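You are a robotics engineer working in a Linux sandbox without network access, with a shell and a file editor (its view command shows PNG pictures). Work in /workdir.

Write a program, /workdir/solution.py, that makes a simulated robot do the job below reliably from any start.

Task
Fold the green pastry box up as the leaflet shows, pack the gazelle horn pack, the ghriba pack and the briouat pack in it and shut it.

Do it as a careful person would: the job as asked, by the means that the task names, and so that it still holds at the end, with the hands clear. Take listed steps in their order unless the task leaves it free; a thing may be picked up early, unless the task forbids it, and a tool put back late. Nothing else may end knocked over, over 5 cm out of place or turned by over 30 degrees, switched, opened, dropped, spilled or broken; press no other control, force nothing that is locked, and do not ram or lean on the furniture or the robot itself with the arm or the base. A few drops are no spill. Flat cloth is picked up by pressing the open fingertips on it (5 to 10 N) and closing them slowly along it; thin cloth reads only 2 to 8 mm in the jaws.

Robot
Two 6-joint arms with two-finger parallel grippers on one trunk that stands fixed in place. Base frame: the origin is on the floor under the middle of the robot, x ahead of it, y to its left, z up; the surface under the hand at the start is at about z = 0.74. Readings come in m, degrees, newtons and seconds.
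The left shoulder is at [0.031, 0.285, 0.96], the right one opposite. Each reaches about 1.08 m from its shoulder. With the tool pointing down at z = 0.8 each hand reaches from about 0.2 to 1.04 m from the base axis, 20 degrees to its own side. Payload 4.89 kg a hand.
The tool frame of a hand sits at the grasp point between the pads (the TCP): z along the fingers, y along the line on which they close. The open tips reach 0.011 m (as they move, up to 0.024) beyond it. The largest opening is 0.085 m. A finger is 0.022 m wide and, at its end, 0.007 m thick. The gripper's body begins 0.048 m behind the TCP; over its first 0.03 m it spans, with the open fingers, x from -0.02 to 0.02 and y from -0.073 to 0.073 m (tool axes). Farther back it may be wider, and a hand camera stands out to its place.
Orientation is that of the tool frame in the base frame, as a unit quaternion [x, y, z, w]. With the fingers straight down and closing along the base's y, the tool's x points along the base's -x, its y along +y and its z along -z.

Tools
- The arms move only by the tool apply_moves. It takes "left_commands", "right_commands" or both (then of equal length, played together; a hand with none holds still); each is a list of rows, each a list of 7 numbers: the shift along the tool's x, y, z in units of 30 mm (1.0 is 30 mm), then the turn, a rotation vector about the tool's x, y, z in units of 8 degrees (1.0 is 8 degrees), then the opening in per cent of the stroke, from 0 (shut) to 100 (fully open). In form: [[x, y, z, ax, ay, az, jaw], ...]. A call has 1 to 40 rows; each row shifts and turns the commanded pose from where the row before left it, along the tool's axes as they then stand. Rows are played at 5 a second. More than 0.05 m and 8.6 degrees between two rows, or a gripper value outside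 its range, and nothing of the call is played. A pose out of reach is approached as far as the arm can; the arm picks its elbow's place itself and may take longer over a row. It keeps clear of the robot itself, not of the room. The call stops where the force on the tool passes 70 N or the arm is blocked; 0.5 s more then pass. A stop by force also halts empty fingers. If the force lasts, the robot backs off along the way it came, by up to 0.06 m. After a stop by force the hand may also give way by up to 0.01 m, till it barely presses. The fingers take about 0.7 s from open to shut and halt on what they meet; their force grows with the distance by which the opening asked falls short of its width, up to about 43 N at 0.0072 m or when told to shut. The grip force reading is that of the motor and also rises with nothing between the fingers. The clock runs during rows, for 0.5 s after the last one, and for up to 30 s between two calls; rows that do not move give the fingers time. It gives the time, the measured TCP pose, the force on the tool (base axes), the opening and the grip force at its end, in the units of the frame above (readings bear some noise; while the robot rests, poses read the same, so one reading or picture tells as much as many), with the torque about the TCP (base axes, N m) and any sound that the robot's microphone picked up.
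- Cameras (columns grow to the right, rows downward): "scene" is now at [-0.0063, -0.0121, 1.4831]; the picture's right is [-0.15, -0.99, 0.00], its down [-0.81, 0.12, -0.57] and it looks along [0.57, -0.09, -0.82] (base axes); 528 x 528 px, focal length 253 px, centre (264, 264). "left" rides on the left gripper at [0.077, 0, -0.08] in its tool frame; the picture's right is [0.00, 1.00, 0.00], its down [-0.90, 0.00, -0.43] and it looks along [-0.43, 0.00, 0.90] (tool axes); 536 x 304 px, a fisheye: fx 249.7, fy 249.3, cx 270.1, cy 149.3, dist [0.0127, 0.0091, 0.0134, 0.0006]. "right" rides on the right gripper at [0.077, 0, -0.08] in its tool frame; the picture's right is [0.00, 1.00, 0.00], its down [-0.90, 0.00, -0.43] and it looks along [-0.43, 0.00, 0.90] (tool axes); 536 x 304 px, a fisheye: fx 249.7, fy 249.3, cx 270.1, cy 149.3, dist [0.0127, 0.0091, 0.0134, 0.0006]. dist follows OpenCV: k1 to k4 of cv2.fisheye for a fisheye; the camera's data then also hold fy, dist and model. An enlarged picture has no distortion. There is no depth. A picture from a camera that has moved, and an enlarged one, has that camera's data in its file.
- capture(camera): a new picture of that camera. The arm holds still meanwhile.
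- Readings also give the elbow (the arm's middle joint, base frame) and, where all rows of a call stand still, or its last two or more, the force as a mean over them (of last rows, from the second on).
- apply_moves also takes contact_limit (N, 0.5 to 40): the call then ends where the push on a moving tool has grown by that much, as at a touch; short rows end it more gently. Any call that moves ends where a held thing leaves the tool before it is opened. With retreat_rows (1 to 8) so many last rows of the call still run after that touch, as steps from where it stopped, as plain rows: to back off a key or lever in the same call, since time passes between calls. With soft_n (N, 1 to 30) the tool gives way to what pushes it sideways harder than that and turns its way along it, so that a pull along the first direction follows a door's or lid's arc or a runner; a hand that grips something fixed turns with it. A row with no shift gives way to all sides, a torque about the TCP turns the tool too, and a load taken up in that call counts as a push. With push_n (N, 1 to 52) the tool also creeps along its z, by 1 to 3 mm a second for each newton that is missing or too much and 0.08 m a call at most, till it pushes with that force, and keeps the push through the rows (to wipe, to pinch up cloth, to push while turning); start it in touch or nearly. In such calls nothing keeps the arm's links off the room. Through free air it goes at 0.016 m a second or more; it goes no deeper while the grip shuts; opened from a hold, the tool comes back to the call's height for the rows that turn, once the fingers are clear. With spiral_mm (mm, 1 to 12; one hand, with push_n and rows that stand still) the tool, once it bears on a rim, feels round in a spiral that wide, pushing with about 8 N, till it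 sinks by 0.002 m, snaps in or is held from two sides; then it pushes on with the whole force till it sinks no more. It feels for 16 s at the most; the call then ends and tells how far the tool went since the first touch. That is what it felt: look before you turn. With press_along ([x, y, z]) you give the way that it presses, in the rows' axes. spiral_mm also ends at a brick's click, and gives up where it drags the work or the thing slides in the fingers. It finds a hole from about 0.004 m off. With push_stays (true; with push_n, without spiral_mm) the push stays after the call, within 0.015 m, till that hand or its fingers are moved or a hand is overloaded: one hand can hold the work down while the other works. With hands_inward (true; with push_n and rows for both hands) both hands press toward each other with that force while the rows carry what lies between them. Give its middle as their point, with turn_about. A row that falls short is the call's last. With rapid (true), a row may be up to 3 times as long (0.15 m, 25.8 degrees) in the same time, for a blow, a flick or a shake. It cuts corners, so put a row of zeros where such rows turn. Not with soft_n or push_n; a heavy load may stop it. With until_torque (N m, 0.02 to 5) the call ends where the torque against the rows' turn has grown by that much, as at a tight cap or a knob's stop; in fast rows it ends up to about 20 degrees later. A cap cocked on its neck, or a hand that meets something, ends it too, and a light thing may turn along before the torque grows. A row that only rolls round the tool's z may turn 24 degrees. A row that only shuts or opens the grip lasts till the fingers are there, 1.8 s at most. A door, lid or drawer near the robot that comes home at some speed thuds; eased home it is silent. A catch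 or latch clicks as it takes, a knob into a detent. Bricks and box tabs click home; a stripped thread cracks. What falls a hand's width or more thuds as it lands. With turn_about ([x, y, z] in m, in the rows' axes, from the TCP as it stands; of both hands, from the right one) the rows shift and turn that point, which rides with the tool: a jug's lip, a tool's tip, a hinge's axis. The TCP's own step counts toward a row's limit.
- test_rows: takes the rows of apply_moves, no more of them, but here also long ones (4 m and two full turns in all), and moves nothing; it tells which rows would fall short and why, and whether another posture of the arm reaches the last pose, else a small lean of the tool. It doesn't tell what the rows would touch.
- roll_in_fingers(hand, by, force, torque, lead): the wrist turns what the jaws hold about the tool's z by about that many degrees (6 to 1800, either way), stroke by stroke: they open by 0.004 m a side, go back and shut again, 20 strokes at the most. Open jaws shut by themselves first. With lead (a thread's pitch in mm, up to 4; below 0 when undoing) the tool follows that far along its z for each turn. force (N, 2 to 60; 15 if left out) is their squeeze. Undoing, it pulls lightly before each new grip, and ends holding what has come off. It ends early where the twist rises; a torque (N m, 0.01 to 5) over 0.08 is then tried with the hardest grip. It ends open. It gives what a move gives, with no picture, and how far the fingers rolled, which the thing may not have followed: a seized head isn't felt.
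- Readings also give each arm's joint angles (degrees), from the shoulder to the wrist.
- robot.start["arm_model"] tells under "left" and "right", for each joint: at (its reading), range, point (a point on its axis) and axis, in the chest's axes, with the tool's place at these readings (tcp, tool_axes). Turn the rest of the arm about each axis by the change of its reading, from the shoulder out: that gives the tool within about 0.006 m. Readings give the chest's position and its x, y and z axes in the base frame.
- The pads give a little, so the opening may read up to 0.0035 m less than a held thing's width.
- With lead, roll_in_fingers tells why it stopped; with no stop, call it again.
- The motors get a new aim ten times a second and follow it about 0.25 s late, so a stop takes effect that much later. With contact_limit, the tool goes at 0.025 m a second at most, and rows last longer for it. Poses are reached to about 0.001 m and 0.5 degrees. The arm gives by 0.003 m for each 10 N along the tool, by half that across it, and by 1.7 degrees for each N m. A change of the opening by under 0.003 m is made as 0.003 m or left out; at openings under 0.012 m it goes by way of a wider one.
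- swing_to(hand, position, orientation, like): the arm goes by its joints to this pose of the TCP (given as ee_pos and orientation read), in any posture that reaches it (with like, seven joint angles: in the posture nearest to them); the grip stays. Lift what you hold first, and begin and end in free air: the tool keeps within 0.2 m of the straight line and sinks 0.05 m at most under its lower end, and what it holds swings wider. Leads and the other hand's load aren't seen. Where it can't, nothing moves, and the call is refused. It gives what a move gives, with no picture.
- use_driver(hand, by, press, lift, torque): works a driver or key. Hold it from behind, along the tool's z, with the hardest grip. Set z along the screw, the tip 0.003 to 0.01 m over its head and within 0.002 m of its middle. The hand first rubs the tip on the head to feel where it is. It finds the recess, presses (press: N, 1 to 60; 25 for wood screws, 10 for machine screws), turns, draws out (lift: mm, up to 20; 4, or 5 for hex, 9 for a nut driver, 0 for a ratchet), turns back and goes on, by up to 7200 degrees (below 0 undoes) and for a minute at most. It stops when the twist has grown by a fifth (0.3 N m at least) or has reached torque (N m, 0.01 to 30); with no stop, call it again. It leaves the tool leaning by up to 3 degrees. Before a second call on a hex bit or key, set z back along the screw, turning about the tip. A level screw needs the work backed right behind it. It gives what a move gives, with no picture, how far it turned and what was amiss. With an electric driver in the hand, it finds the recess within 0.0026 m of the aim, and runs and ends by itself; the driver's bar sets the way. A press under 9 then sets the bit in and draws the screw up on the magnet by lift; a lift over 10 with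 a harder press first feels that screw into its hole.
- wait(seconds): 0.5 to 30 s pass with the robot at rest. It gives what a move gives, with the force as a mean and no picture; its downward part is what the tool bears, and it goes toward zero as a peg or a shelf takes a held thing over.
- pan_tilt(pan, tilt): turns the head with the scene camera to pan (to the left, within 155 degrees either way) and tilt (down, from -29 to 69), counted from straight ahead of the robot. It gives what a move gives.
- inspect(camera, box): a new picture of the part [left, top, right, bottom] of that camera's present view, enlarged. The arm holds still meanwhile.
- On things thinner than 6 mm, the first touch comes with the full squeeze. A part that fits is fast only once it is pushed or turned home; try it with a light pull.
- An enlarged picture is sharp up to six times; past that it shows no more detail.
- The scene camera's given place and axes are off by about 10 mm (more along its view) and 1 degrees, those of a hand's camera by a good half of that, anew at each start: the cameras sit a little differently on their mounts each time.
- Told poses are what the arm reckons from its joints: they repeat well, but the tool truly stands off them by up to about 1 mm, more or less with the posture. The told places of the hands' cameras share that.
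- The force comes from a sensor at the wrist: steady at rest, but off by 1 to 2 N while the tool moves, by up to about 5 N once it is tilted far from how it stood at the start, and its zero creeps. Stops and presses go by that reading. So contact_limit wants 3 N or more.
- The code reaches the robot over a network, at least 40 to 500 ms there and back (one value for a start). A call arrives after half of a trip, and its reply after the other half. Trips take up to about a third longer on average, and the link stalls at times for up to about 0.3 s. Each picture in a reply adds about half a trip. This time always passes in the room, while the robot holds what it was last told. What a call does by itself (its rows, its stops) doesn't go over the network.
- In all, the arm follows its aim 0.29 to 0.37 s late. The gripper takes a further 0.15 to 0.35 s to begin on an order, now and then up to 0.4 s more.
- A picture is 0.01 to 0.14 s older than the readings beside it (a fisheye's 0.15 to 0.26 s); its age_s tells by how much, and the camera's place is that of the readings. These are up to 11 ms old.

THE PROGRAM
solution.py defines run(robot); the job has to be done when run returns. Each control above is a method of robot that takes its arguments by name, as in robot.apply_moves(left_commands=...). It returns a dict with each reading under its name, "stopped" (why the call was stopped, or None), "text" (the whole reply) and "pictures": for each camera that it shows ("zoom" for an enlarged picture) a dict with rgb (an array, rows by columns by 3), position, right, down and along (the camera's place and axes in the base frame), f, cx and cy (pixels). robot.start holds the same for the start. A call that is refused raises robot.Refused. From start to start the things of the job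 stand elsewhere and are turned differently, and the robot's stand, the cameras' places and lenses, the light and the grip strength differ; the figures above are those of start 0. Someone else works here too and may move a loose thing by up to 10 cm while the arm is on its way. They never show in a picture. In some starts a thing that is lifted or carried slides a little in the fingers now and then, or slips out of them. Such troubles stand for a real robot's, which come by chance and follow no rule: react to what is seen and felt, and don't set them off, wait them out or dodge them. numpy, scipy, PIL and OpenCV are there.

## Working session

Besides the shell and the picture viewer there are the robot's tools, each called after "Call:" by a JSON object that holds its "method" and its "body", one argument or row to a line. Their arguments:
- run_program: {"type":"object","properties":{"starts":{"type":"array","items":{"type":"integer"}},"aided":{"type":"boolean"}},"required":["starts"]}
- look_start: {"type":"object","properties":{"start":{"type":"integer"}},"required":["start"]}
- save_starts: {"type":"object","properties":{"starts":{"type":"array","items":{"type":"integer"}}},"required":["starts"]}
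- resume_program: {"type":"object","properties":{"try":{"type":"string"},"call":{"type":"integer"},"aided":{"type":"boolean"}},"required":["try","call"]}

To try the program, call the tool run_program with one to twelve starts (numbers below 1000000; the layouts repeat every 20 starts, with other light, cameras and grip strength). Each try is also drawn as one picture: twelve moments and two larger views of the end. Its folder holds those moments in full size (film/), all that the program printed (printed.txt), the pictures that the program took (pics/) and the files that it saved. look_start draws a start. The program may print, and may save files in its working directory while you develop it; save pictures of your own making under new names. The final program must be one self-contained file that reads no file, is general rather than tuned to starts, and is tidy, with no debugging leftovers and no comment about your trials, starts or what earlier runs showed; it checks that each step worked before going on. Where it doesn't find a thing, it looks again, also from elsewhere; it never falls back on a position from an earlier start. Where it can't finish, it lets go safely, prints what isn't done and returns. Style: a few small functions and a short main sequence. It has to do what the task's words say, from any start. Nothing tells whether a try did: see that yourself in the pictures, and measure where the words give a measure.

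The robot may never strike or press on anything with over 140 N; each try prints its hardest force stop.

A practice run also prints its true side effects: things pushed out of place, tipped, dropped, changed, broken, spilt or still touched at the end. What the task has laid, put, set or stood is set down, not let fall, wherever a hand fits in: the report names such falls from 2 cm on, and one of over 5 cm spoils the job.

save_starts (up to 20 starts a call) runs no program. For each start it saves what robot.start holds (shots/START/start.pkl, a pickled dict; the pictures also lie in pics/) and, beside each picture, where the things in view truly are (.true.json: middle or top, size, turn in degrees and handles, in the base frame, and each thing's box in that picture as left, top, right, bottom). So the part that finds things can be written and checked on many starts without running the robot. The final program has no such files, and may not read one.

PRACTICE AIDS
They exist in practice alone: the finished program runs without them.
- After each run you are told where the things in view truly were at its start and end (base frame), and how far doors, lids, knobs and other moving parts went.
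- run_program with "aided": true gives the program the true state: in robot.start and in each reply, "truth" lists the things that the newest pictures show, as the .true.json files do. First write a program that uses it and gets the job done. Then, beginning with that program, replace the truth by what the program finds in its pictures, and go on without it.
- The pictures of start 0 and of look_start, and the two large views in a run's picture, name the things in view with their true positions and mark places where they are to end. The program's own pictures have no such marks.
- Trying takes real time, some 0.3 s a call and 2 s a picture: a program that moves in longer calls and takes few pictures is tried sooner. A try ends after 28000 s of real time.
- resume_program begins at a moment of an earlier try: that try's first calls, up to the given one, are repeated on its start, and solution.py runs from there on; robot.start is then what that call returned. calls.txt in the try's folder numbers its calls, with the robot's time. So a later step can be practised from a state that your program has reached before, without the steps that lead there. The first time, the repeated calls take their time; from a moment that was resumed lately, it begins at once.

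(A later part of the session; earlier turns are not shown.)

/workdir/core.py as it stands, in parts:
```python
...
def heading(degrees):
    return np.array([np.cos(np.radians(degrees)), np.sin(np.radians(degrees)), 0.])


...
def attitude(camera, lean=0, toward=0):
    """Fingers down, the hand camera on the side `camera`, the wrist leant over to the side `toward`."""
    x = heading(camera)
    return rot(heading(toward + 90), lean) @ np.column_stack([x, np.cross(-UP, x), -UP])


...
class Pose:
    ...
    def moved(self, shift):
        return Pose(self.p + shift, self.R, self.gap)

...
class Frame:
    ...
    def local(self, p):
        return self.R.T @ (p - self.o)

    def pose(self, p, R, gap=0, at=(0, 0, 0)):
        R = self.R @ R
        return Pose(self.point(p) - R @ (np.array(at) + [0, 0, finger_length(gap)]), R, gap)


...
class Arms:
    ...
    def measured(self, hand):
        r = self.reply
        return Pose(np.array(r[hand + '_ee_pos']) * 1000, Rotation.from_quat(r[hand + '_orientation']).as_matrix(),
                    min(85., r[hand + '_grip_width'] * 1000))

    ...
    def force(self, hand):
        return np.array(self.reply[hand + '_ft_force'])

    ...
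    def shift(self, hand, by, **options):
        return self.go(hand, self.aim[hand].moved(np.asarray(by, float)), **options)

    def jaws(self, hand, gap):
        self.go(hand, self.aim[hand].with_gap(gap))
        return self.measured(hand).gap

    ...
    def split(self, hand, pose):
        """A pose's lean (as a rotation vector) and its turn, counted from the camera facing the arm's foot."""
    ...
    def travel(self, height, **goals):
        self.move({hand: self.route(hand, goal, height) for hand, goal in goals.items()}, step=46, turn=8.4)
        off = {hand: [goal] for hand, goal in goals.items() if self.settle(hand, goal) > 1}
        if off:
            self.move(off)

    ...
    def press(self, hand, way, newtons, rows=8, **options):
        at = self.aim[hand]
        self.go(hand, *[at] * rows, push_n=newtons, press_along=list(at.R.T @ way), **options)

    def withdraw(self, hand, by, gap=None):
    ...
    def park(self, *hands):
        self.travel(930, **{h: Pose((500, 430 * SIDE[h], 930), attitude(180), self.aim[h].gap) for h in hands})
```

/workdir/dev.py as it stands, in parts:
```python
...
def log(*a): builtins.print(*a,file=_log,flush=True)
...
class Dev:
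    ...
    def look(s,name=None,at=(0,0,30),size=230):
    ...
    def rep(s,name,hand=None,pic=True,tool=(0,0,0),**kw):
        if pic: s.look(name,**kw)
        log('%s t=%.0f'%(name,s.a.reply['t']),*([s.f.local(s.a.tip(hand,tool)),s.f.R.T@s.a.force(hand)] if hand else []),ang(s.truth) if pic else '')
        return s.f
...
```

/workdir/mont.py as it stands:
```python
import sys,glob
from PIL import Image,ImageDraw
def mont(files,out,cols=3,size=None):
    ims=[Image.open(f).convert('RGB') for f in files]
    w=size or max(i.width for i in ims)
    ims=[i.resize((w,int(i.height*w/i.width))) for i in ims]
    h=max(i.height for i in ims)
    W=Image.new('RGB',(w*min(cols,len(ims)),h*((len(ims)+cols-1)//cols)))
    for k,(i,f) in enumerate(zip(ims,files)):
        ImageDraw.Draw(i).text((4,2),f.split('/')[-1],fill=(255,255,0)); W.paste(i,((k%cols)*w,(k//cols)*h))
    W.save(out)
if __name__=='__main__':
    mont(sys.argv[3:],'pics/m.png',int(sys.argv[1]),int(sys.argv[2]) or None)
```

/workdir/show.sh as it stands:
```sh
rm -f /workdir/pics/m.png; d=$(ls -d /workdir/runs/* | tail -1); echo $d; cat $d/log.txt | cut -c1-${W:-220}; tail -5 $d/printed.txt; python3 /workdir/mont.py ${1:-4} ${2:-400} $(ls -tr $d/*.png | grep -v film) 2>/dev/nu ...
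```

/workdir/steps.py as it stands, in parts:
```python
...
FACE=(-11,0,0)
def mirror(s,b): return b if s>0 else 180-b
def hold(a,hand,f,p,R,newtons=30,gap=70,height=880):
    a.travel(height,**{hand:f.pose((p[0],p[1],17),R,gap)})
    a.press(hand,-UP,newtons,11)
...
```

Call:
{"method": "resume_program", "body": {
  "try": "024_start18",
  "call": 49,
  "aided": true
}}

```text
start 18: the program ran to its end; ended at 328 s after 73 calls; force stops 0; side effects: none; picture: runs/028_start18/film.png
truly, at the start (base frame, m): green pastry box middle [0.596, -0.073, 0.741], turned -87.0 degrees; gazelle horn pack middle [0.672, -0.34, 0.749], turned -107.0 degrees; green pastry box inside top [0.599, -0.073, 0.743], turned -87.0 degrees; ghriba pack middle [0.608, 0.231, 0.749], turned -75.0 degrees; briouat pack middle [0.824, -0.28, 0.749], turned 44.0 degrees; green pastry box left inner wall middle [0.585, 0.111, 0.741], turned to 0.0 degrees (shut 90.0, open 0.0); green pastry box left wall top middle [0.587, 0.081, 0.741], turned to 0.0 degrees (shut 90.0, open 0.0); green pastry box left outer wall middle [0.588, 0.052, 0.741], turned to -0.0 degrees (shut 90.0, open 0.0); green pastry box left front ear middle [0.505, 0.043, 0.741], turned to -0.0 degrees (shut 90.0, open 0.0); green pastry box left back ear middle [0.673, 0.052, 0.741], turned to 0.0 degrees (shut 90.0, open 0.0); green pastry box right inner wall middle [0.606, -0.257, 0.741], turned to 0.0 degrees (shut 90.0, open 0.0); green pastry box right wall top middle [0.604, -0.228, 0.741], turned to 0.0 degrees (shut 90.0, open 0.0); green pastry box right back ear middle [0.686, -0.189, 0.741], turned to 0.0 degrees (shut 90.0, open 0.0); green pastry box right outer wall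 middle [0.603, -0.198, 0.741], turned to -0.0 degrees (shut 90.0, open 0.0); green pastry box right lid wing middle [0.772, -0.17, 0.741], turned to 0.0 degrees (shut 90.0, open 0.0); green pastry box left lid wing middle [0.76, 0.043, 0.741], turned to 0.0 degrees (shut 90.0, open 0.0)
truly, at the end (base frame, m): green pastry box middle [0.571, 0.0, 0.742], turned -90.0 degrees; gazelle horn pack middle [0.672, -0.34, 0.749], turned -107.0 degrees; green pastry box inside top [0.575, 0.001, 0.743], turned -90.0 degrees; ghriba pack middle [0.6, 0.459, 0.749], turned -90.0 degrees; briouat pack middle [0.824, -0.28, 0.749], turned 44.0 degrees; green pastry box left inner wall middle [0.57, 0.185, 0.742], turned to 0.7 degrees (shut 90.0, open 0.0); green pastry box right inner wall middle [0.571, -0.184, 0.742], turned to 0.5 degrees (shut 90.0, open 0.0); green pastry box left wall top middle [0.57, 0.155, 0.742], turned to -0.8 degrees (shut 90.0, open 0.0); green pastry box right wall top middle [0.571, -0.154, 0.742], turned to -0.5 degrees (shut 90.0, open 0.0); green pastry box left outer wall middle [0.57, 0.125, 0.742], turned to 0.1 degrees (shut 90.0, open 0.0); green pastry box right outer wall middle [0.571, -0.125, 0.742], turned to -0.0 degrees (shut 90.0, open 0.0); green pastry box left front ear middle [0.528, 0.097, 0.773], turned to 85.9 degrees (shut 90.0, open 0.0); green pastry box left lid wing middle [0.66, 0.107, 0.849], turned to 0.6 degrees (shut 90.0, open 0.0); green pastry box right front ear middle [0.529, -0.096, 0.773], turned to 86.1 degrees (shut 90.0, open 0.0); green pastry box right lid wing middle [0.661, -0.106, 0.849], turned to 0.3 degrees (shut 90.0, open 0.0); green pastry box left back ear middle [0.611, 0.097, 0.773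], turned to 85.9 degrees (shut 90.0, open 0.0)
truly, parts that move: green pastry box left inner wall turns from 90 (shut) to 0 (open) degrees: 0 at the start, 0 to 1.3 on the way, 0.7 at the end; green pastry box left wall top turns from 90 (shut) to 0 (open) degrees: 0 at the start, -1.1 to 0 on the way, -0.8 at the end; green pastry box left outer wall turns from 90 (shut) to 0 (open) degrees: -0 at the start, -0.1 to 0.2 on the way, 0.1 at the end; green pastry box left front ear turns from 90 (shut) to 0 (open) degrees: -0 at the start, -5.1 to 143.8 on the way, 85.9 at the end; green pastry box left back ear turns from 90 (shut) to 0 (open) degrees: 0 at the start, -1.9 to 144.1 on the way, 85.9 at the end; green pastry box right inner wall turns from 90 (shut) to 0 (open) degrees: 0 at the start, 0 to 0.6 on the way, 0.5 at the end; green pastry box right wall top turns from 90 (shut) to 0 (open) degrees: 0 at the start, -0.5 to 0 on the way, -0.5 at the end; green pastry box right back ear turns from 90 (shut) to 0 (open) degrees: 0 at the start, -1.3 to 143 on the way, 85 at the end
```

```bash
cd /workdir; W=400 ./show.sh 5 280
```

```text
/workdir/runs/028_start18
peak t=120 [-24.7 -37.9  84.8] [-0.7  1.9  0.1] !box(623,-50,742,0,t0) BW=136 FW=74 L=9 LFE=-5
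peak t=120 [-24.7 -37.9  84.8] [-0.7  1.9  0.1] !box(623,-50,742,0,t0) BW=136 FW=74 L=9 LBE=-2 LFE=-5
back t=159 !box(623,-50,742,0,t0) FW=74 LFE=-5 RFE=-5
turned t=179 !box(570,0,741,-90,t0) LFE=-5 RFE=-5
h t=188 [-175.2    0.5    5.9] [ 1.1 -4.2 30.2] 
ear t=197 [69.3 33.1 20.1] [ 0.2 -0.7  1.2] !box(570,0,742,-90,t0) BW=74 LFE=-5 RBE=143 RFE=-5
earrest t=216 [169.2  33.7  34.3] [-2.4  1.1  1.6] !box(570,0,742,-90,t0) LFE=-5 RBE=85 RFE=-5
ear t=226 [ 68.5 -29.9  20.7] [-0.1  0.2  1.7] !box(570,0,742,-90,t0) FW=73 LFE=-5 RBE=85 RFE=144
earrest t=245 [167.1 -33.3  34.6] [-1.   0.4  1.5] !box(570,0,742,-90,t0) LFE=-5 RBE=85 RFE=86
h t=262 [174.9   0.6   5.4] [-1.1 -2.8 30. ] 
ear t=270 [-67.3  32.7  20.4] [-1.5 -3.2 -0.3] !box(570,1,742,-90,t0) BW=74 LBE=144 LFE=-5 RBE=85 RFE=86
earrest t=290 [-167.4   34.2   34.6] [ 0.7 -1.5 -1.1] !box(571,1,742,-90,t0) LBE=86 LFE=-5 RBE=85 RFE=86
ear t=299 [-69.8 -29.8  21. ] [-1.4 -0.8 -0.2] !box(571,1,742,-90,t0) FW=74 LBE=86 LFE=144 RBE=85 RFE=86
earrest t=318 [-167.7  -33.5   35.5] [ 0.8 -1.2 -0.8] !box(571,1,742,-90,t0) LBE=86 LFE=86 RBE=85 RFE=86
ears t=327 !box(571,0,742,-90,t0) LBE=86 LFE=86 RFE=86
```

```bash
cd /workdir
tail -2 runs/028_start18/calls.txt
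cat >> steps.py <<'E'
def chain(ow,bend):
    a,b=np.radians([ow,ow+bend]); return np.array([57*np.cos(a)+54*np.cos(b)-111,57*np.sin(a)+54*np.sin(b)])
def prise_side(a,hand,f,s,newtons):
    side=mirror(s,0); out=f.R@heading(side); R=attitude(side)
    a.travel(850,**{hand:f.pose((216*s,0,6),R,0,FACE)})
    a.shift(hand,-7*UP,step=8)
    a.press(hand,-out,newtons,14)
    at=a.aim[hand]; log('preload',a.force(hand)@out,f.local(a.tip(hand,FACE)))
    a.go(hand,*[at.moved((u-1)*out+(z+1.5)*UP) for u,z in [chain(*q) for q in ((7,0),(15,0),(24,0),(33,0),(34,12),(34,25),(34,36),(34,48))]],step=45)
    return out
def finger(f,s,x,z,lean,gap,y=-6):
    """Pose with the inner finger's pad corner at x, z."""
    R=attitude(-90,lean,mirror(s,0)); inward=R[:,1]*(-1 if R[0,1]*s>0 else 1)
    return f.pose(np.array([x*s,y,z])-inward*gap/2,R,gap)
E
cat > solution.py <<'E'
import sys; sys.path.insert(0,'/workdir')
from steps import *
@guarded
def run(robot):
    a=Arms(robot); d=Dev(a); f=d.look()
    s,H,W=1,'left','right'; K=dict(at=(90*s,0,40),size=130)
    hold(a,H,f,(-30*s,-6),attitude(mirror(s,180),33,mirror(s,180)),25,16); f=d.rep('h',H)
    out=prise_side(a,W,f,s,7); d.rep('prise',W,**K); a.withdraw(W,75*out); f=d.rep('rel',W,**K)
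    c=lambda t:(np.cos(np.radians(t)),np.sin(np.radians(t)))
    A=lambda t: finger(f,s,98.3+88*c(t)[0]+6*c(t)[1],1.5+88*c(t)[1]-6*c(t)[0],np.interp(t,[40,90],[45,35]),0)
    a.travel(850,**{W:A(15).moved(f.R@[45*s,0,0])})
    a.go(W,*[A(t) for t in np.linspace(15,80,9)],step=15); d.rep('A',W,**K)
    def B(t):
        x,z=97+36*c(t)[0]+7*c(t)[1],56+36*c(t)[1]-2*c(t)[0]
        return finger(f,s,x,z,np.interp(t,[90,170],[35,0]),max(0,102-x) if t>110 else 0)
    t0=85
    for t1 in (120,150,180,210,240,258):
        a.go(W,*[B(t) for t in np.linspace(t0,t1,6)[1:]],step=10); t0=t1; d.rep('B%d'%t1,W,**K); log(a.measured(W).gap,a.reply[W+'_grip_force'],[l for l in a.reply['text'].split('\n') if 'sound' in l or 'click' in l])
    a.go(W,f.pose((95*s,-6,18),a.aim[W].R,0)); a.go(W,*[a.aim[W]]*3); d.rep('pinch',W,**K); log(a.measured(W).gap,a.reply['text'][-300:])
    a.jaws(W,35); a.withdraw(W,70*UP); a.park(W); d.rep('free',W,**K)
E
```

```text
121 327.4 s apply_moves
122 327.6 s inspect
```

```bash
cd /workdir; ls; cat core.py
```

```text
__pycache__
core.py
dev.py
geo.py
lib0.py
mont.py
pics
rect.py
runs
shots
show.sh
solution.py
start0
steps.py
import numpy as np
from scipy.spatial.transform import Rotation

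HANDS = ('left', 'right')
SIDE = {'left': 1, 'right': -1}
UP = np.array([0., 0., 1.])


def rot(axis, degrees):
    axis = np.eye(3)['xyz'.index(axis)] if isinstance(axis, str) else np.asarray(axis, float)
    return Rotation.from_rotvec(axis * np.radians(degrees)).as_matrix()


def heading(degrees):
    return np.array([np.cos(np.radians(degrees)), np.sin(np.radians(degrees)), 0.])


def bearing(v):
    return np.degrees(np.arctan2(v[1], v[0]))


def wrap(degrees):
    return (degrees + 180) % 360 - 180


def attitude(camera, lean=0, toward=0):
    """Fingers down, the hand camera on the side `camera`, the wrist leant over to the side `toward`."""
    x = heading(camera)
    return rot(heading(toward + 90), lean) @ np.column_stack([x, np.cross(-UP, x), -UP])


def finger_length(gap):
    return np.sqrt(57.15 ** 2 - (gap / 2 - 6.2) ** 2) - 32.8


class Pose:
    def __init__(self, p, R, gap):
        self.p, self.R, self.gap = np.array(p, float), R, gap

    def moved(self, shift):
        return Pose(self.p + shift, self.R, self.gap)

    def with_gap(self, gap):
        return Pose(self.p, self.R, gap)


class Frame:
    def __init__(self, x, y, yaw, z=740.):
        self.o, self.yaw, self.R = np.array([x, y, z], float), yaw, rot('z', yaw)

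    def point(self, p):
        return self.o + self.R @ np.asarray(p, float)

    def local(self, p):
        return self.R.T @ (p - self.o)

    def pose(self, p, R, gap=0, at=(0, 0, 0)):
        R = self.R @ R
        return Pose(self.point(p) - R @ (np.array(at) + [0, 0, finger_length(gap)]), R, gap)


class Trouble(Exception):
    pass


class Arms:
    def __init__(self, robot):
        self.robot, self.reply, self.aim = robot, robot.start, {}
        for hand in HANDS:
            self.aim[hand] = self.measured(hand)

    def measured(self, hand):
        r = self.reply
        return Pose(np.array(r[hand + '_ee_pos']) * 1000, Rotation.from_quat(r[hand + '_orientation']).as_matrix(),
                    min(85., r[hand + '_grip_width'] * 1000))

    def tip(self, hand, at=(0, 0, 0)):
        m = self.measured(hand)
        return m.p + m.R @ (np.array(at) + [0, 0, finger_length(m.gap)])

    def force(self, hand):
        return np.array(self.reply[hand + '_ft_force'])

    def rows(self, hand, path, step, turn):
        at, rows = self.aim[hand], []
        for goal in path:
            spin = Rotation.from_matrix(at.R.T @ goal.R).as_rotvec(degrees=True)
            n = int(max(np.linalg.norm(goal.p - at.p) / step, np.linalg.norm(spin) / turn) - 1e-6) + 1
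            for i in range(n):
                R = at.R @ Rotation.from_rotvec(spin * i / n, degrees=True).as_matrix()
                row = [*(R.T @ (goal.p - at.p) / n / 30), *(spin / n / 8), np.clip(goal.gap / .85, 0, 100)]
                rows.append([float(v) for v in row])
            at = goal
        return rows

    def move(self, paths, step=40, turn=8, **options):
        rows = {hand: self.rows(hand, path, step, turn) for hand, path in paths.items()}
        count = max(map(len, rows.values()))
        for r in rows.values():
            r += [[0.] * 6 + r[-1][6:]] * (count - len(r))
        for i in range(0, count, 40):
            self.reply = self.robot.apply_moves(**{h + '_commands': r[i:i + 40] for h, r in rows.items()}, **options)
            short = 'out of reach' in self.reply['text']
            if self.reply['stopped'] or short:
                break
        for hand, path in paths.items():
            if self.reply['stopped'] or short or 'push_n' in options:
                self.aim[hand] = self.measured(hand).with_gap(path[-1].gap)
            else:
                self.aim[hand] = path[-1]
        if short or (self.reply['stopped'] and 'contact_limit' not in options):
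            raise Trouble(self.reply['stopped'] or [l for l in self.reply['text'].split('\n') if 'out of reach' in l][0])
        return bool(self.reply['stopped'])

    def go(self, hand, *path, **options):
        return self.move({hand: path}, **options)

    def shift(self, hand, by, **options):
        return self.go(hand, self.aim[hand].moved(np.asarray(by, float)), **options)

    def jaws(self, hand, gap):
        self.go(hand, self.aim[hand].with_gap(gap))
        return self.measured(hand).gap

    def feel(self, hand, way, newtons=3.5, step=2):
        return self.shift(hand, way, step=step, contact_limit=newtons)

    def split(self, hand, pose):
        """A pose's lean (as a rotation vector) and its turn, counted from the camera facing the arm's foot."""
        z = -pose.R[:, 2]
        axis = np.cross(UP, z)
        lean = axis / max(np.linalg.norm(axis), 1e-9) * np.arccos(np.clip(z[2], -1, 1))
        camera = bearing(Rotation.from_rotvec(-lean).apply(pose.R[:, 0]))
        home = bearing(np.array([60, 420 if hand == 'left' else -420, 0]) - pose.p - 242 * z) + (-12 if hand == 'right' else 12)
        return lean, home + wrap(camera - home) + (360 if home < 0 else 0)

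    def route(self, hand, goal, height):
        """Up, over at `height` (of the TCP) while turning the way that the wrist allows, and down."""
        start = self.aim[hand]
        (l0, c0), (l1, c1) = self.split(hand, start), self.split(hand, goal)
        a, b = start.p.copy(), goal.p.copy()
        a[2], b[2] = max(a[2], height), max(b[2], height)
        n = int(max(np.linalg.norm(b - a) / 45, np.hypot(c1 - c0, np.degrees(np.linalg.norm(l1 - l0))) / 7.5)) + 1
        path = [Pose(a, start.R, start.gap)]
        for t in np.arange(1, n + 1) / n:
            R = Rotation.from_rotvec(l0 + t * (l1 - l0)).as_matrix() @ attitude(c0 + t * (c1 - c0))
            path.append(Pose(a + t * (b - a), R, goal.gap))
        return path + [goal]

    def travel(self, height, **goals):
        self.move({hand: self.route(hand, goal, height) for hand, goal in goals.items()}, step=46, turn=8.4)
        off = {hand: [goal] for hand, goal in goals.items() if self.settle(hand, goal) > 1}
        if off:
            self.move(off)

    def settle(self, hand, goal=None):
        """In free air: take the measured pose as the aim; gives its distance from `goal`."""
        goal, now = goal or self.aim[hand], self.measured(hand)
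        self.aim[hand] = now.with_gap(goal.gap)
        return np.linalg.norm(now.p - goal.p) + 2 * np.degrees(Rotation.from_matrix(now.R.T @ goal.R).magnitude())

    def press(self, hand, way, newtons, rows=8, **options):
        at = self.aim[hand]
        self.go(hand, *[at] * rows, push_n=newtons, press_along=list(at.R.T @ way), **options)

    def withdraw(self, hand, by, gap=None):
        at = self.aim[hand].moved(np.asarray(by, float))
        at = at if gap is None else at.with_gap(gap)
        try:
            self.go(hand, at, step=20)
        except Trouble:
            self.go(hand, at, step=20)
        self.settle(hand)

    def park(self, *hands):
        self.travel(930, **{h: Pose((500, 430 * SIDE[h], 930), attitude(180), self.aim[h].gap) for h in hands})
```

```bash
cd /workdir; cat steps.py; echo ------; cat dev.py; echo ------; cat solution.py; echo -----; cat show.sh
```

```text
from dev import *
FACE=(-11,0,0)
def mirror(s,b): return b if s>0 else 180-b
def hold(a,hand,f,p,R,newtons=30,gap=70,height=880):
    a.travel(height,**{hand:f.pose((p[0],p[1],17),R,gap)})
    a.press(hand,-UP,newtons,11)
def let_go(a,hand,length=60):
    a.withdraw(hand,-length*a.aim[hand].R[:,2]*.5+UP*length*.5)
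def against(f,hinge,out,into,radius,angle,R):
    t=np.radians(angle); out,into=np.asarray(out,float),np.asarray(into,float)
    u,n=out*np.cos(t)+into*np.sin(t),into*np.cos(t)-out*np.sin(t)
    return f.pose(hinge+radius*u-(1.5+11*abs(n@R[:,0])+6.5*abs(n@R[:,1]))*n,R)
def prise(a,hand,f,edge,side,length,newtons,angle,extra=0):
    out=f.R@heading(side); R=attitude(side)
    a.travel(830,**{hand:f.pose(np.array([*edge,6])+6*heading(side),R,0,FACE)})
    a.shift(hand,-7*UP,step=8)
    a.press(hand,-out,newtons,12)
    at=a.aim[hand]; log('preload',a.force(hand)@out,f.local(a.tip(hand,FACE)))
    a.go(hand,*[at.moved((length*np.sin(t)+1.5)*UP-(length*(1-np.cos(t))+extra)*out) for t in np.radians(np.linspace(0,angle,5)[1:])],step=45)
    held=a.force(hand)@out
    a.withdraw(hand,out*(15+length*.3))
    return held
def fold_front(a,hand,f,x,peak,lean=30):
    R=attitude(-90,lean,-90); h=np.array([x,-59,1.5])
    path=[against(f,h,(0,-1,0),UP,40,t,R) for t in np.linspace(30,peak,13)]
    a.travel(790,**{hand:path[0].moved(f.R@[0,-32,0])})
    a.go(hand,*path,step=12)
def spin(p0,R0,centre0,centre1,turn,t,gap):
    Q=rot('z',turn*t)
    return Pose(centre0+(centre1-centre0)*t+Q@(p0-centre0),Q@R0,gap)
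def carry(a,hand,f,goal,camera,x=45):
    R=attitude(camera)
    a.travel(870,**{hand:f.pose((x,-65,30),R,60)})
    a.go(hand,f.pose((x,-63,22),R,0)); a.go(hand,a.aim[hand]); at=a.aim[hand]; turn=wrap(goal.yaw-f.yaw)
    n=int(max(abs(turn)/6,np.linalg.norm(goal.o-f.o)/20))+1
    a.go(hand,*[spin(at.p,at.R,f.point((0,-4,0)),goal.o,turn,t,0) for t in np.arange(1,n+1)/n])
def drop(a,hand):
    a.jaws(hand,45); a.withdraw(hand,50*UP)
def move_pack(a,hand,t,to):
    c=np.array(t['centre'])*1000; cam=180+(t['yaw']+90-180+90)%180-90
    g=Frame(c[0],c[1],0); R=attitude(cam)
    a.travel(860,**{hand:g.pose((0,0,4),R,75)}); a.jaws(hand,40)
    a.travel(a.aim[hand].p[2]+8,**{hand:Frame(*to,0).pose((0,0,4),attitude(180),40)}); a.jaws(hand,75); a.withdraw(hand,50*UP)
def crease_back(a,f):
    hold(a,'left',f,(0,95),attitude(90,35,90),25)
    at=a.aim['right']; h=f.point((0,59,1.5)); axis=-f.R[:,0]
    grip=f.point((0,-59,1.5))-h; arm=at.p-h-grip
    P=lambda t: Pose(h+rot(axis,t)@grip+rot(axis,t*.35)@arm,rot(axis,t*.35)@at.R,0)
    a.go('right',*[P(t) for t in np.linspace(0,45,7)[1:]]); a.go('right',P(25))
    let_go(a,'left'); a.park('left')
    a.go('right',*[P(t) for t in (15,7,0)]); drop(a,'right')
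def fold_back(a,d,f,peak):
    H,W='right','left'
    hold(a,H,f,(-155,-15),attitude(180,28,180),28,50)
    h=np.array([-25,59,1.5])
    P=lambda t,r: against(f,h,(0,1,0),UP,r,t,attitude(90,np.interp(t,[70,130],[52,28]),90))
    arc=lambda r,t0,t1: [P(t,r) for t in np.linspace(t0,t1,int(abs(t1-t0)/8)+2)]
    a.travel(830,left=P(12,185).moved(f.R@[0,45,0]))
    a.go(W,*arc(185,12,80),*arc(185,80,17),step=30); a.go(W,P(17,128)); a.go(W,*arc(128,17,peak),step=30); d.rep('peak',W,size=300); a.robot.wait(seconds=25); d.rep('peak',W,size=300)
    a.go(W,*arc(128,peak,60)); a.withdraw(W,f.R@[0,60,30]); let_go(a,H); a.park(H,W)
def fold_ear(a,hand,f,s,back,wall,peak):
    e=1 if back else -1; t=np.radians(wall)
    up=np.array([0,e*np.cos(t),np.sin(t)]); into=np.array([0,-e*np.sin(t),np.cos(t)])
    h=np.array([95*s,59*e,1.5])+14*up
    def P(t,r=38):
        R=attitude(mirror(s,-80),40,mirror(s,np.interp(t,[30,130],[10,-30]))) if back else attitude(mirror(s,-105),30,mirror(s,-5))
        return against(f,h,(s,0,0),into,r,t,R)
    a.travel(860,**{hand:P(-25).moved(f.R@[50*s,0,0])})
    a.go(hand,*[P(t) for t in np.linspace(-25,peak,16)],step=15)
    return [P(t) for t in np.linspace(peak,60,6)]+[P(60).moved(f.R@[45*s,0,15])]
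def chain(ow,bend):
    a,b=np.radians([ow,ow+bend]); return np.array([57*np.cos(a)+54*np.cos(b)-111,57*np.sin(a)+54*np.sin(b)])
def prise_side(a,hand,f,s,newtons):
    side=mirror(s,0); out=f.R@heading(side); R=attitude(side)
    a.travel(850,**{hand:f.pose((216*s,0,6),R,0,FACE)})
    a.shift(hand,-7*UP,step=8)
    a.press(hand,-out,newtons,14)
    at=a.aim[hand]; log('preload',a.force(hand)@out,f.local(a.tip(hand,FACE)))
    a.go(hand,*[at.moved((u-1)*out+(z+1.5)*UP) for u,z in [chain(*q) for q in ((7,0),(15,0),(24,0),(33,0),(34,12),(34,25),(34,36),(34,48))]],step=45)
    return out
def finger(f,s,x,z,lean,gap,y=-6):
    """Pose with the inner finger's pad corner at x, z."""
    R=attitude(-90,lean,mirror(s,0)); inward=R[:,1]*(-1 if R[0,1]*s>0 else 1)
    return f.pose(np.array([x*s,y,z])-inward*gap/2,R,gap)
------
import builtins,os,pickle,json,traceback,numpy as np
from PIL import Image
from core import *
np.set_printoptions(suppress=True,precision=1,linewidth=200)
_log=open('log.txt','a') if 'runs' in os.getcwd() else None
def log(*a): builtins.print(*a,file=_log,flush=True)
def proj(pic,P):
    d=P/1000-np.array(pic['position']); x,y,z=d@pic['right'],d@pic['down'],d@pic['along']
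    return pic['f']*x/z+pic['cx'],pic['f']*y/z+pic['cy']
def ang(truth):
    o=[]
    for t in truth:
        n=t['name'].replace('green pastry box','').strip()
        if 'now' in t:
            if abs(t['now'])>1.5: o.append('%s=%.0f'%(''.join(w[0] for w in n.split()).upper(),t['now']))
        elif n=='': o.append('!box(%.0f,%.0f,%.0f,%.0f,t%s)'%(*np.array(t['centre'])*1000,t['yaw'],t['tilt']))
    return ' '.join(sorted(o))
def tframe(truth):
    d={t['name'].replace('green pastry box','').strip():t for t in truth}
    c=np.array(d['']['centre'])*1000; a=d['']['yaw']; num=den=0
    for k,p in (('left inner wall',-158),('right inner wall',158),('left wall top',-151),('right wall top',151),('left outer wall',-98),('right outer wall',98)):
        if k in d:
            v=(np.array(d[k]['pivot'])*1000-c); w=np.hypot(*v[:2])**2
            if w>80**2: num+=w*wrap(bearing(v*np.sign(p))-a); den+=w
    return Frame(c[0],c[1],a+(np.clip(num/den,-.5,.5) if den else 0))
class Dev:
    def __init__(s,arms,scene=None):
        s.a=arms;s.r=arms.robot;s.n=0;s.f=None
        s.pic=scene; Dev.last=s
    def look(s,name=None,at=(0,0,30),size=230):
        if s.pic is None:
            r=s.r.capture(camera='scene'); s.pic=r['pictures']['scene']; s.f=tframe(r['truth'])
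        u,v=proj(s.pic,s.f.point(at)); w=size*s.pic['f']/900
        r=s.r.inspect(camera='scene',box=[int(max(0,u-w)),int(max(0,v-w)),int(u+w),int(v+w)])
        s.truth=r.get('truth',[])
        if any(t['name']=='green pastry box' for t in s.truth): s.f=tframe(s.truth)
        if name:
            Image.fromarray(r['pictures']['zoom']['rgb']).save('%02d_%s.png'%(s.n,name)); s.n+=1
        return s.f
    def rep(s,name,hand=None,pic=True,tool=(0,0,0),**kw):
        if pic: s.look(name,**kw)
        log('%s t=%.0f'%(name,s.a.reply['t']),*([s.f.local(s.a.tip(hand,tool)),s.f.R.T@s.a.force(hand)] if hand else []),ang(s.truth) if pic else '')
        return s.f
    def cam(s,name,hand,box=None):
        r=s.r.inspect(camera=hand,box=box) if box else s.r.capture(camera=hand)
        p=r['pictures']['zoom' if box else hand]; Image.fromarray(p['rgb']).save('%02d_%s.png'%(s.n,name)); s.n+=1
        log(name,ang(r.get('truth',[]))); return r
def guarded(fn):
    def run(robot):
        try: fn(robot)
        except Exception: log([(k,v) for k,v in Dev.last.a.reply.items() if 'force' in k or 'ee_pos' in k],'\n'.join([l.strip()[-60:] for l in traceback.format_exc().split('\n') if l.startswith('  File') and 'core.py' not in l]+traceback.format_exc().split('\n')[-2:]))
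    return run
------
import sys; sys.path.insert(0,'/workdir')
from steps import *
@guarded
def run(robot):
    a=Arms(robot); d=Dev(a); f=d.look()
    s,H,W=1,'left','right'; K=dict(at=(90*s,0,40),size=130)
    hold(a,H,f,(-30*s,-6),attitude(mirror(s,180),33,mirror(s,180)),25,16); f=d.rep('h',H)
    out=prise_side(a,W,f,s,7); d.rep('prise',W,**K); a.withdraw(W,75*out); f=d.rep('rel',W,**K)
    c=lambda t:(np.cos(np.radians(t)),np.sin(np.radians(t)))
    A=lambda t: finger(f,s,98.3+88*c(t)[0]+6*c(t)[1],1.5+88*c(t)[1]-6*c(t)[0],np.interp(t,[40,90],[45,35]),0)
    a.travel(850,**{W:A(15).moved(f.R@[45*s,0,0])})
    a.go(W,*[A(t) for t in np.linspace(15,80,9)],step=15); d.rep('A',W,**K)
    def B(t):
        x,z=97+36*c(t)[0]+7*c(t)[1],56+36*c(t)[1]-2*c(t)[0]
        return finger(f,s,x,z,np.interp(t,[90,170],[35,0]),max(0,102-x) if t>110 else 0)
    t0=85
    for t1 in (120,150,180,210,240,258):
        a.go(W,*[B(t) for t in np.linspace(t0,t1,6)[1:]],step=10); t0=t1; d.rep('B%d'%t1,W,**K); log(a.measured(W).gap,a.reply[W+'_grip_force'],[l for l in a.reply['text'].split('\n') if 'sound' in l or 'click' in l])
    a.go(W,f.pose((95*s,-6,18),a.aim[W].R,0)); a.go(W,*[a.aim[W]]*3); d.rep('pinch',W,**K); log(a.measured(W).gap,a.reply['text'][-300:])
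    a.jaws(W,35); a.withdraw(W,70*UP); a.park(W); d.rep('free',W,**K)
-----
rm -f /workdir/pics/m.png; d=$(ls -d /workdir/runs/* | tail -1); echo $d; cat $d/log.txt | cut -c1-${W:-220}; tail -5 $d/printed.txt; python3 /workdir/mont.py ${1:-4} ${2:-400} $(ls -tr $d/*.png | grep -v film) 2>/dev/null
```

View /workdir/pics/leaf.png

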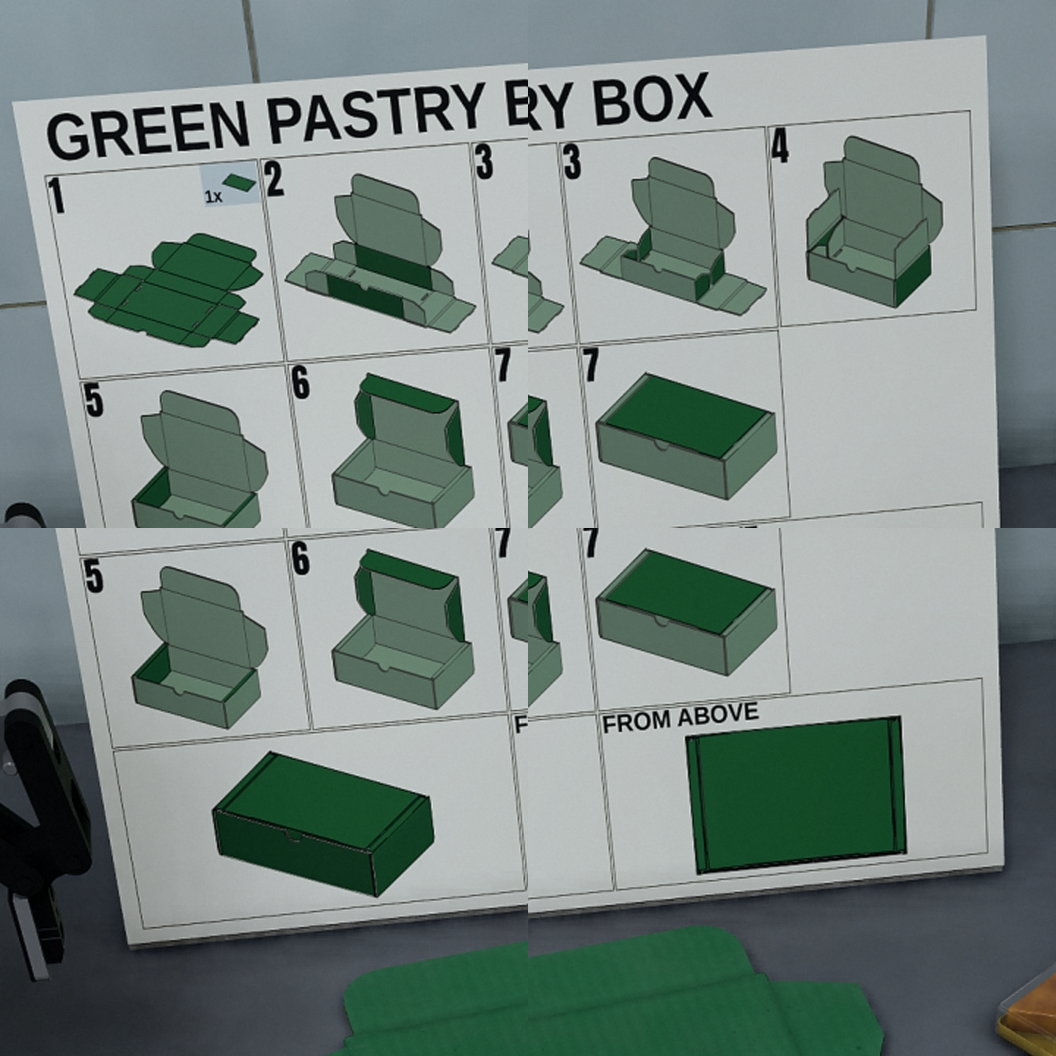

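Call:
{"method": "resume_program", "body": {
  "try": "028_start18",
  "call": 121,
  "aided": true
}}

```text
start 18: the program ran to its end; ended at 381 s after 30 calls; force stops 0; side effects: feast box is still touched; feast box right front ear is still touched; picture: runs/029_start18/film.png
truly, at the start (base frame, m): green pastry box middle [0.596, -0.073, 0.741], turned -87.0 degrees; gazelle horn pack middle [0.672, -0.34, 0.749], turned -107.0 degrees; green pastry box inside top [0.599, -0.073, 0.743], turned -87.0 degrees; ghriba pack middle [0.608, 0.231, 0.749], turned -75.0 degrees; briouat pack middle [0.824, -0.28, 0.749], turned 44.0 degrees; green pastry box left inner wall middle [0.585, 0.111, 0.741], turned to 0.0 degrees (shut 90.0, open 0.0); green pastry box left wall top middle [0.587, 0.081, 0.741], turned to 0.0 degrees (shut 90.0, open 0.0); green pastry box left outer wall middle [0.588, 0.052, 0.741], turned to -0.0 degrees (shut 90.0, open 0.0); green pastry box left front ear middle [0.505, 0.043, 0.741], turned to -0.0 degrees (shut 90.0, open 0.0); green pastry box left back ear middle [0.673, 0.052, 0.741], turned to 0.0 degrees (shut 90.0, open 0.0); green pastry box right inner wall middle [0.606, -0.257, 0.741], turned to 0.0 degrees (shut 90.0, open 0.0); green pastry box right wall top middle [0.604, -0.228, 0.741], turned to 0.0 degrees (shut 90.0, open 0.0); green pastry box right back ear middle [0.686, -0.189, 0.741], turned to 0.0 degrees (shut 90.0, open 0.0); green pastry box right outer wall middle [0.603, -0.198, 0.741], turned to -0.0 degrees (shut 90.0, open 0.0); green pastry box right lid wing middle [0.772, -0.17, 0.741], turned to 0.0 degrees (shut 90.0, open 0.0); green pastry box left lid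 wing middle [0.76, 0.043, 0.741], turned to 0.0 degrees (shut 90.0, open 0.0)
truly, at the end (base frame, m): green pastry box middle [0.571, 0.002, 0.741], turned -90.0 degrees; gazelle horn pack middle [0.672, -0.34, 0.749], turned -107.0 degrees; green pastry box inside top [0.575, 0.002, 0.743], turned -90.0 degrees; ghriba pack middle [0.6, 0.459, 0.749], turned -90.0 degrees; briouat pack middle [0.824, -0.28, 0.749], turned 44.0 degrees; green pastry box right front ear middle [0.528, -0.088, 0.773], turned to 101.2 degrees (shut 90.0, open 0.0); green pastry box right outer wall middle [0.571, -0.123, 0.745], turned to 7.4 degrees (shut 90.0, open 0.0); green pastry box right back ear middle [0.612, -0.096, 0.773], turned to 85.0 degrees (shut 90.0, open 0.0); green pastry box left front ear middle [0.529, 0.099, 0.774], turned to 85.8 degrees (shut 90.0, open 0.0); green pastry box right wall top middle [0.571, -0.153, 0.749], turned to 3.0 degrees (shut 90.0, open 0.0); green pastry box left back ear middle [0.613, 0.098, 0.773], turned to 85.8 degrees (shut 90.0, open 0.0); green pastry box front wall middle [0.504, 0.002, 0.766], turned to 71.9 degrees (shut 90.0, open 0.0); green pastry box back wall middle [0.638, 0.001, 0.767], turned to 73.9 degrees (shut 90.0, open 0.0); green pastry box left outer wall middle [0.571, 0.127, 0.742], turned to 0.3 degrees (shut 90.0, open 0.0); green pastry box right inner wall middle [0.571, -0.182, 0.754], turned to -0.5 degrees (shut 90.0, open 0.0); green pastry box left wall top middle [0.572, 0.156, 0.742], turned to -0.7 degrees (shut 90.0, open 0.0)
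truly, parts that move: green pastry box left inner wall turns from 90 (shut) to 0 (open) degrees: 0 at the start, 0 to 1.3 on the way, 0.7 at the end; green pastry box left wall top turns from 90 (shut) to 0 (open) degrees: 0 at the start, -1.1 to 0 on the way, -0.7 at the end; green pastry box left outer wall turns from 90 (shut) to 0 (open) degrees: -0 at the start, -0.1 to 0.4 on the way, 0.3 at the end; green pastry box left front ear turns from 90 (shut) to 0 (open) degrees: -0 at the start, -5.1 to 143.8 on the way, 85.8 at the end; green pastry box left back ear turns from 90 (shut) to 0 (open) degrees: 0 at the start, -1.9 to 144.1 on the way, 85.8 at the end; green pastry box right inner wall turns from 90 (shut) to 0 (open) degrees: 0 at the start, -1.6 to 0.6 on the way, -0.5 at the end; green pastry box right wall top turns from 90 (shut) to 0 (open) degrees: 0 at the start, -0.5 to 3 on the way, 3 at the end; green pastry box right back ear turns from 90 (shut) to 0 (open) degrees: 0 at the start, -1.3 to 143 on the way, 85 at the end
```

```bash
cd /workdir; ./show.sh 5 280
```

```text
/workdir/runs/029_start18
h t=336 [-30.1  -5.4   8.6] [-0.3 -4.5 25.7] !box(571,0,741,-90,t0) BW=74 FW=72 LBE=86 LFE=86 RBE=85 RFE=86
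preload 7.00096898601016 [208.9   0.2  -0.2]
prise t=349 [161.3   0.6  86.4] [0.  0.4 0. ] !box(571,0,741,-90,t0) BW=74 FW=72 LBE=86 LFE=86 RBE=85 RFE=86 RIW=-2 ROW=8 RWT=2
rel t=352 [236.3   1.4  85.6] [-0.8  0.5 -0.2] !box(571,0,741,-90,t0) BW=74 FW=72 LBE=86 LFE=86 RFE=86 RIW=-2 RWT=2
A t=359 [120.9  -7.2  86.4] [-1.4  0.3  1.6] !box(572,2,741,-90,t0) BW=74 FW=72 LBE=86 LFE=86 RBE=85 RFE=86 ROW=7 RWT=3
B120 t=362 [94.4 -7.2 84.4] [-0.9 -0.6  1.5] !box(572,2,741,-90,t0) BW=74 FW=72 LBE=86 LFE=86 RBE=85 RFE=86 ROW=7 RWT=3
16.8 0.1 []
B150 t=366 [87.2 -7.7 72.5] [0.3 0.1 0.3] !box(572,2,741,-90,t0) BW=74 FW=72 LBE=86 LFE=86 RBE=85 RFE=86 ROW=7 RWT=3
33.300000000000004 0.1 []
B180 t=368 [83.8 -7.  57.5] [-0.5  0.   0.5] !box(572,2,741,-90,t0) BW=74 FW=72 LBE=86 LFE=86 RBE=85 RFE=86 ROW=7 RWT=3
41.300000000000004 0.0 []
B210 t=370 [84.1 -7.  39.2] [-0.2 -0.5  0.4] !box(572,2,741,-90,t0) BW=74 FW=72 LBE=86 LFE=86 RBE=85 RFE=86 ROW=7 RWT=3
41.300000000000004 0.0 []
B240 t=374 [89.7 -7.7 25.2] [-0.4 -0.4  0.1] !box(572,2,741,-90,t0) BW=74 FW=72 LBE=86 LFE=86 RBE=85 RFE=86 ROW=7 RWT=3
28.299999999999997 0.1 []
B258 t=376 [94.5 -7.7 19.9] [ 0.2 -0.2  0. ] !box(572,2,741,-90,t0) BW=74 FW=72 LBE=86 LFE=86 RBE=85 RFE=86 ROW=7 RWT=3
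17.8 0.0 []
[('left_ee_pos', [0.5655, 0.0444, 0.7695]), ('left_ft_force', [-2.0, 0.4, 1.8]), ('left_grip_force', 0.1), ('right_ee_pos', [0.5649, -0.0956, 0.7811]), ('right_ft_force', [-0.2, 0.2, -0.4]), ('right_grip_force', 23.3)] F
File "solution.py", line 19, in run
core.Trouble: stopped in row 12 (right hand): the held thing left the tool; the commanded pose is now the measured one
```

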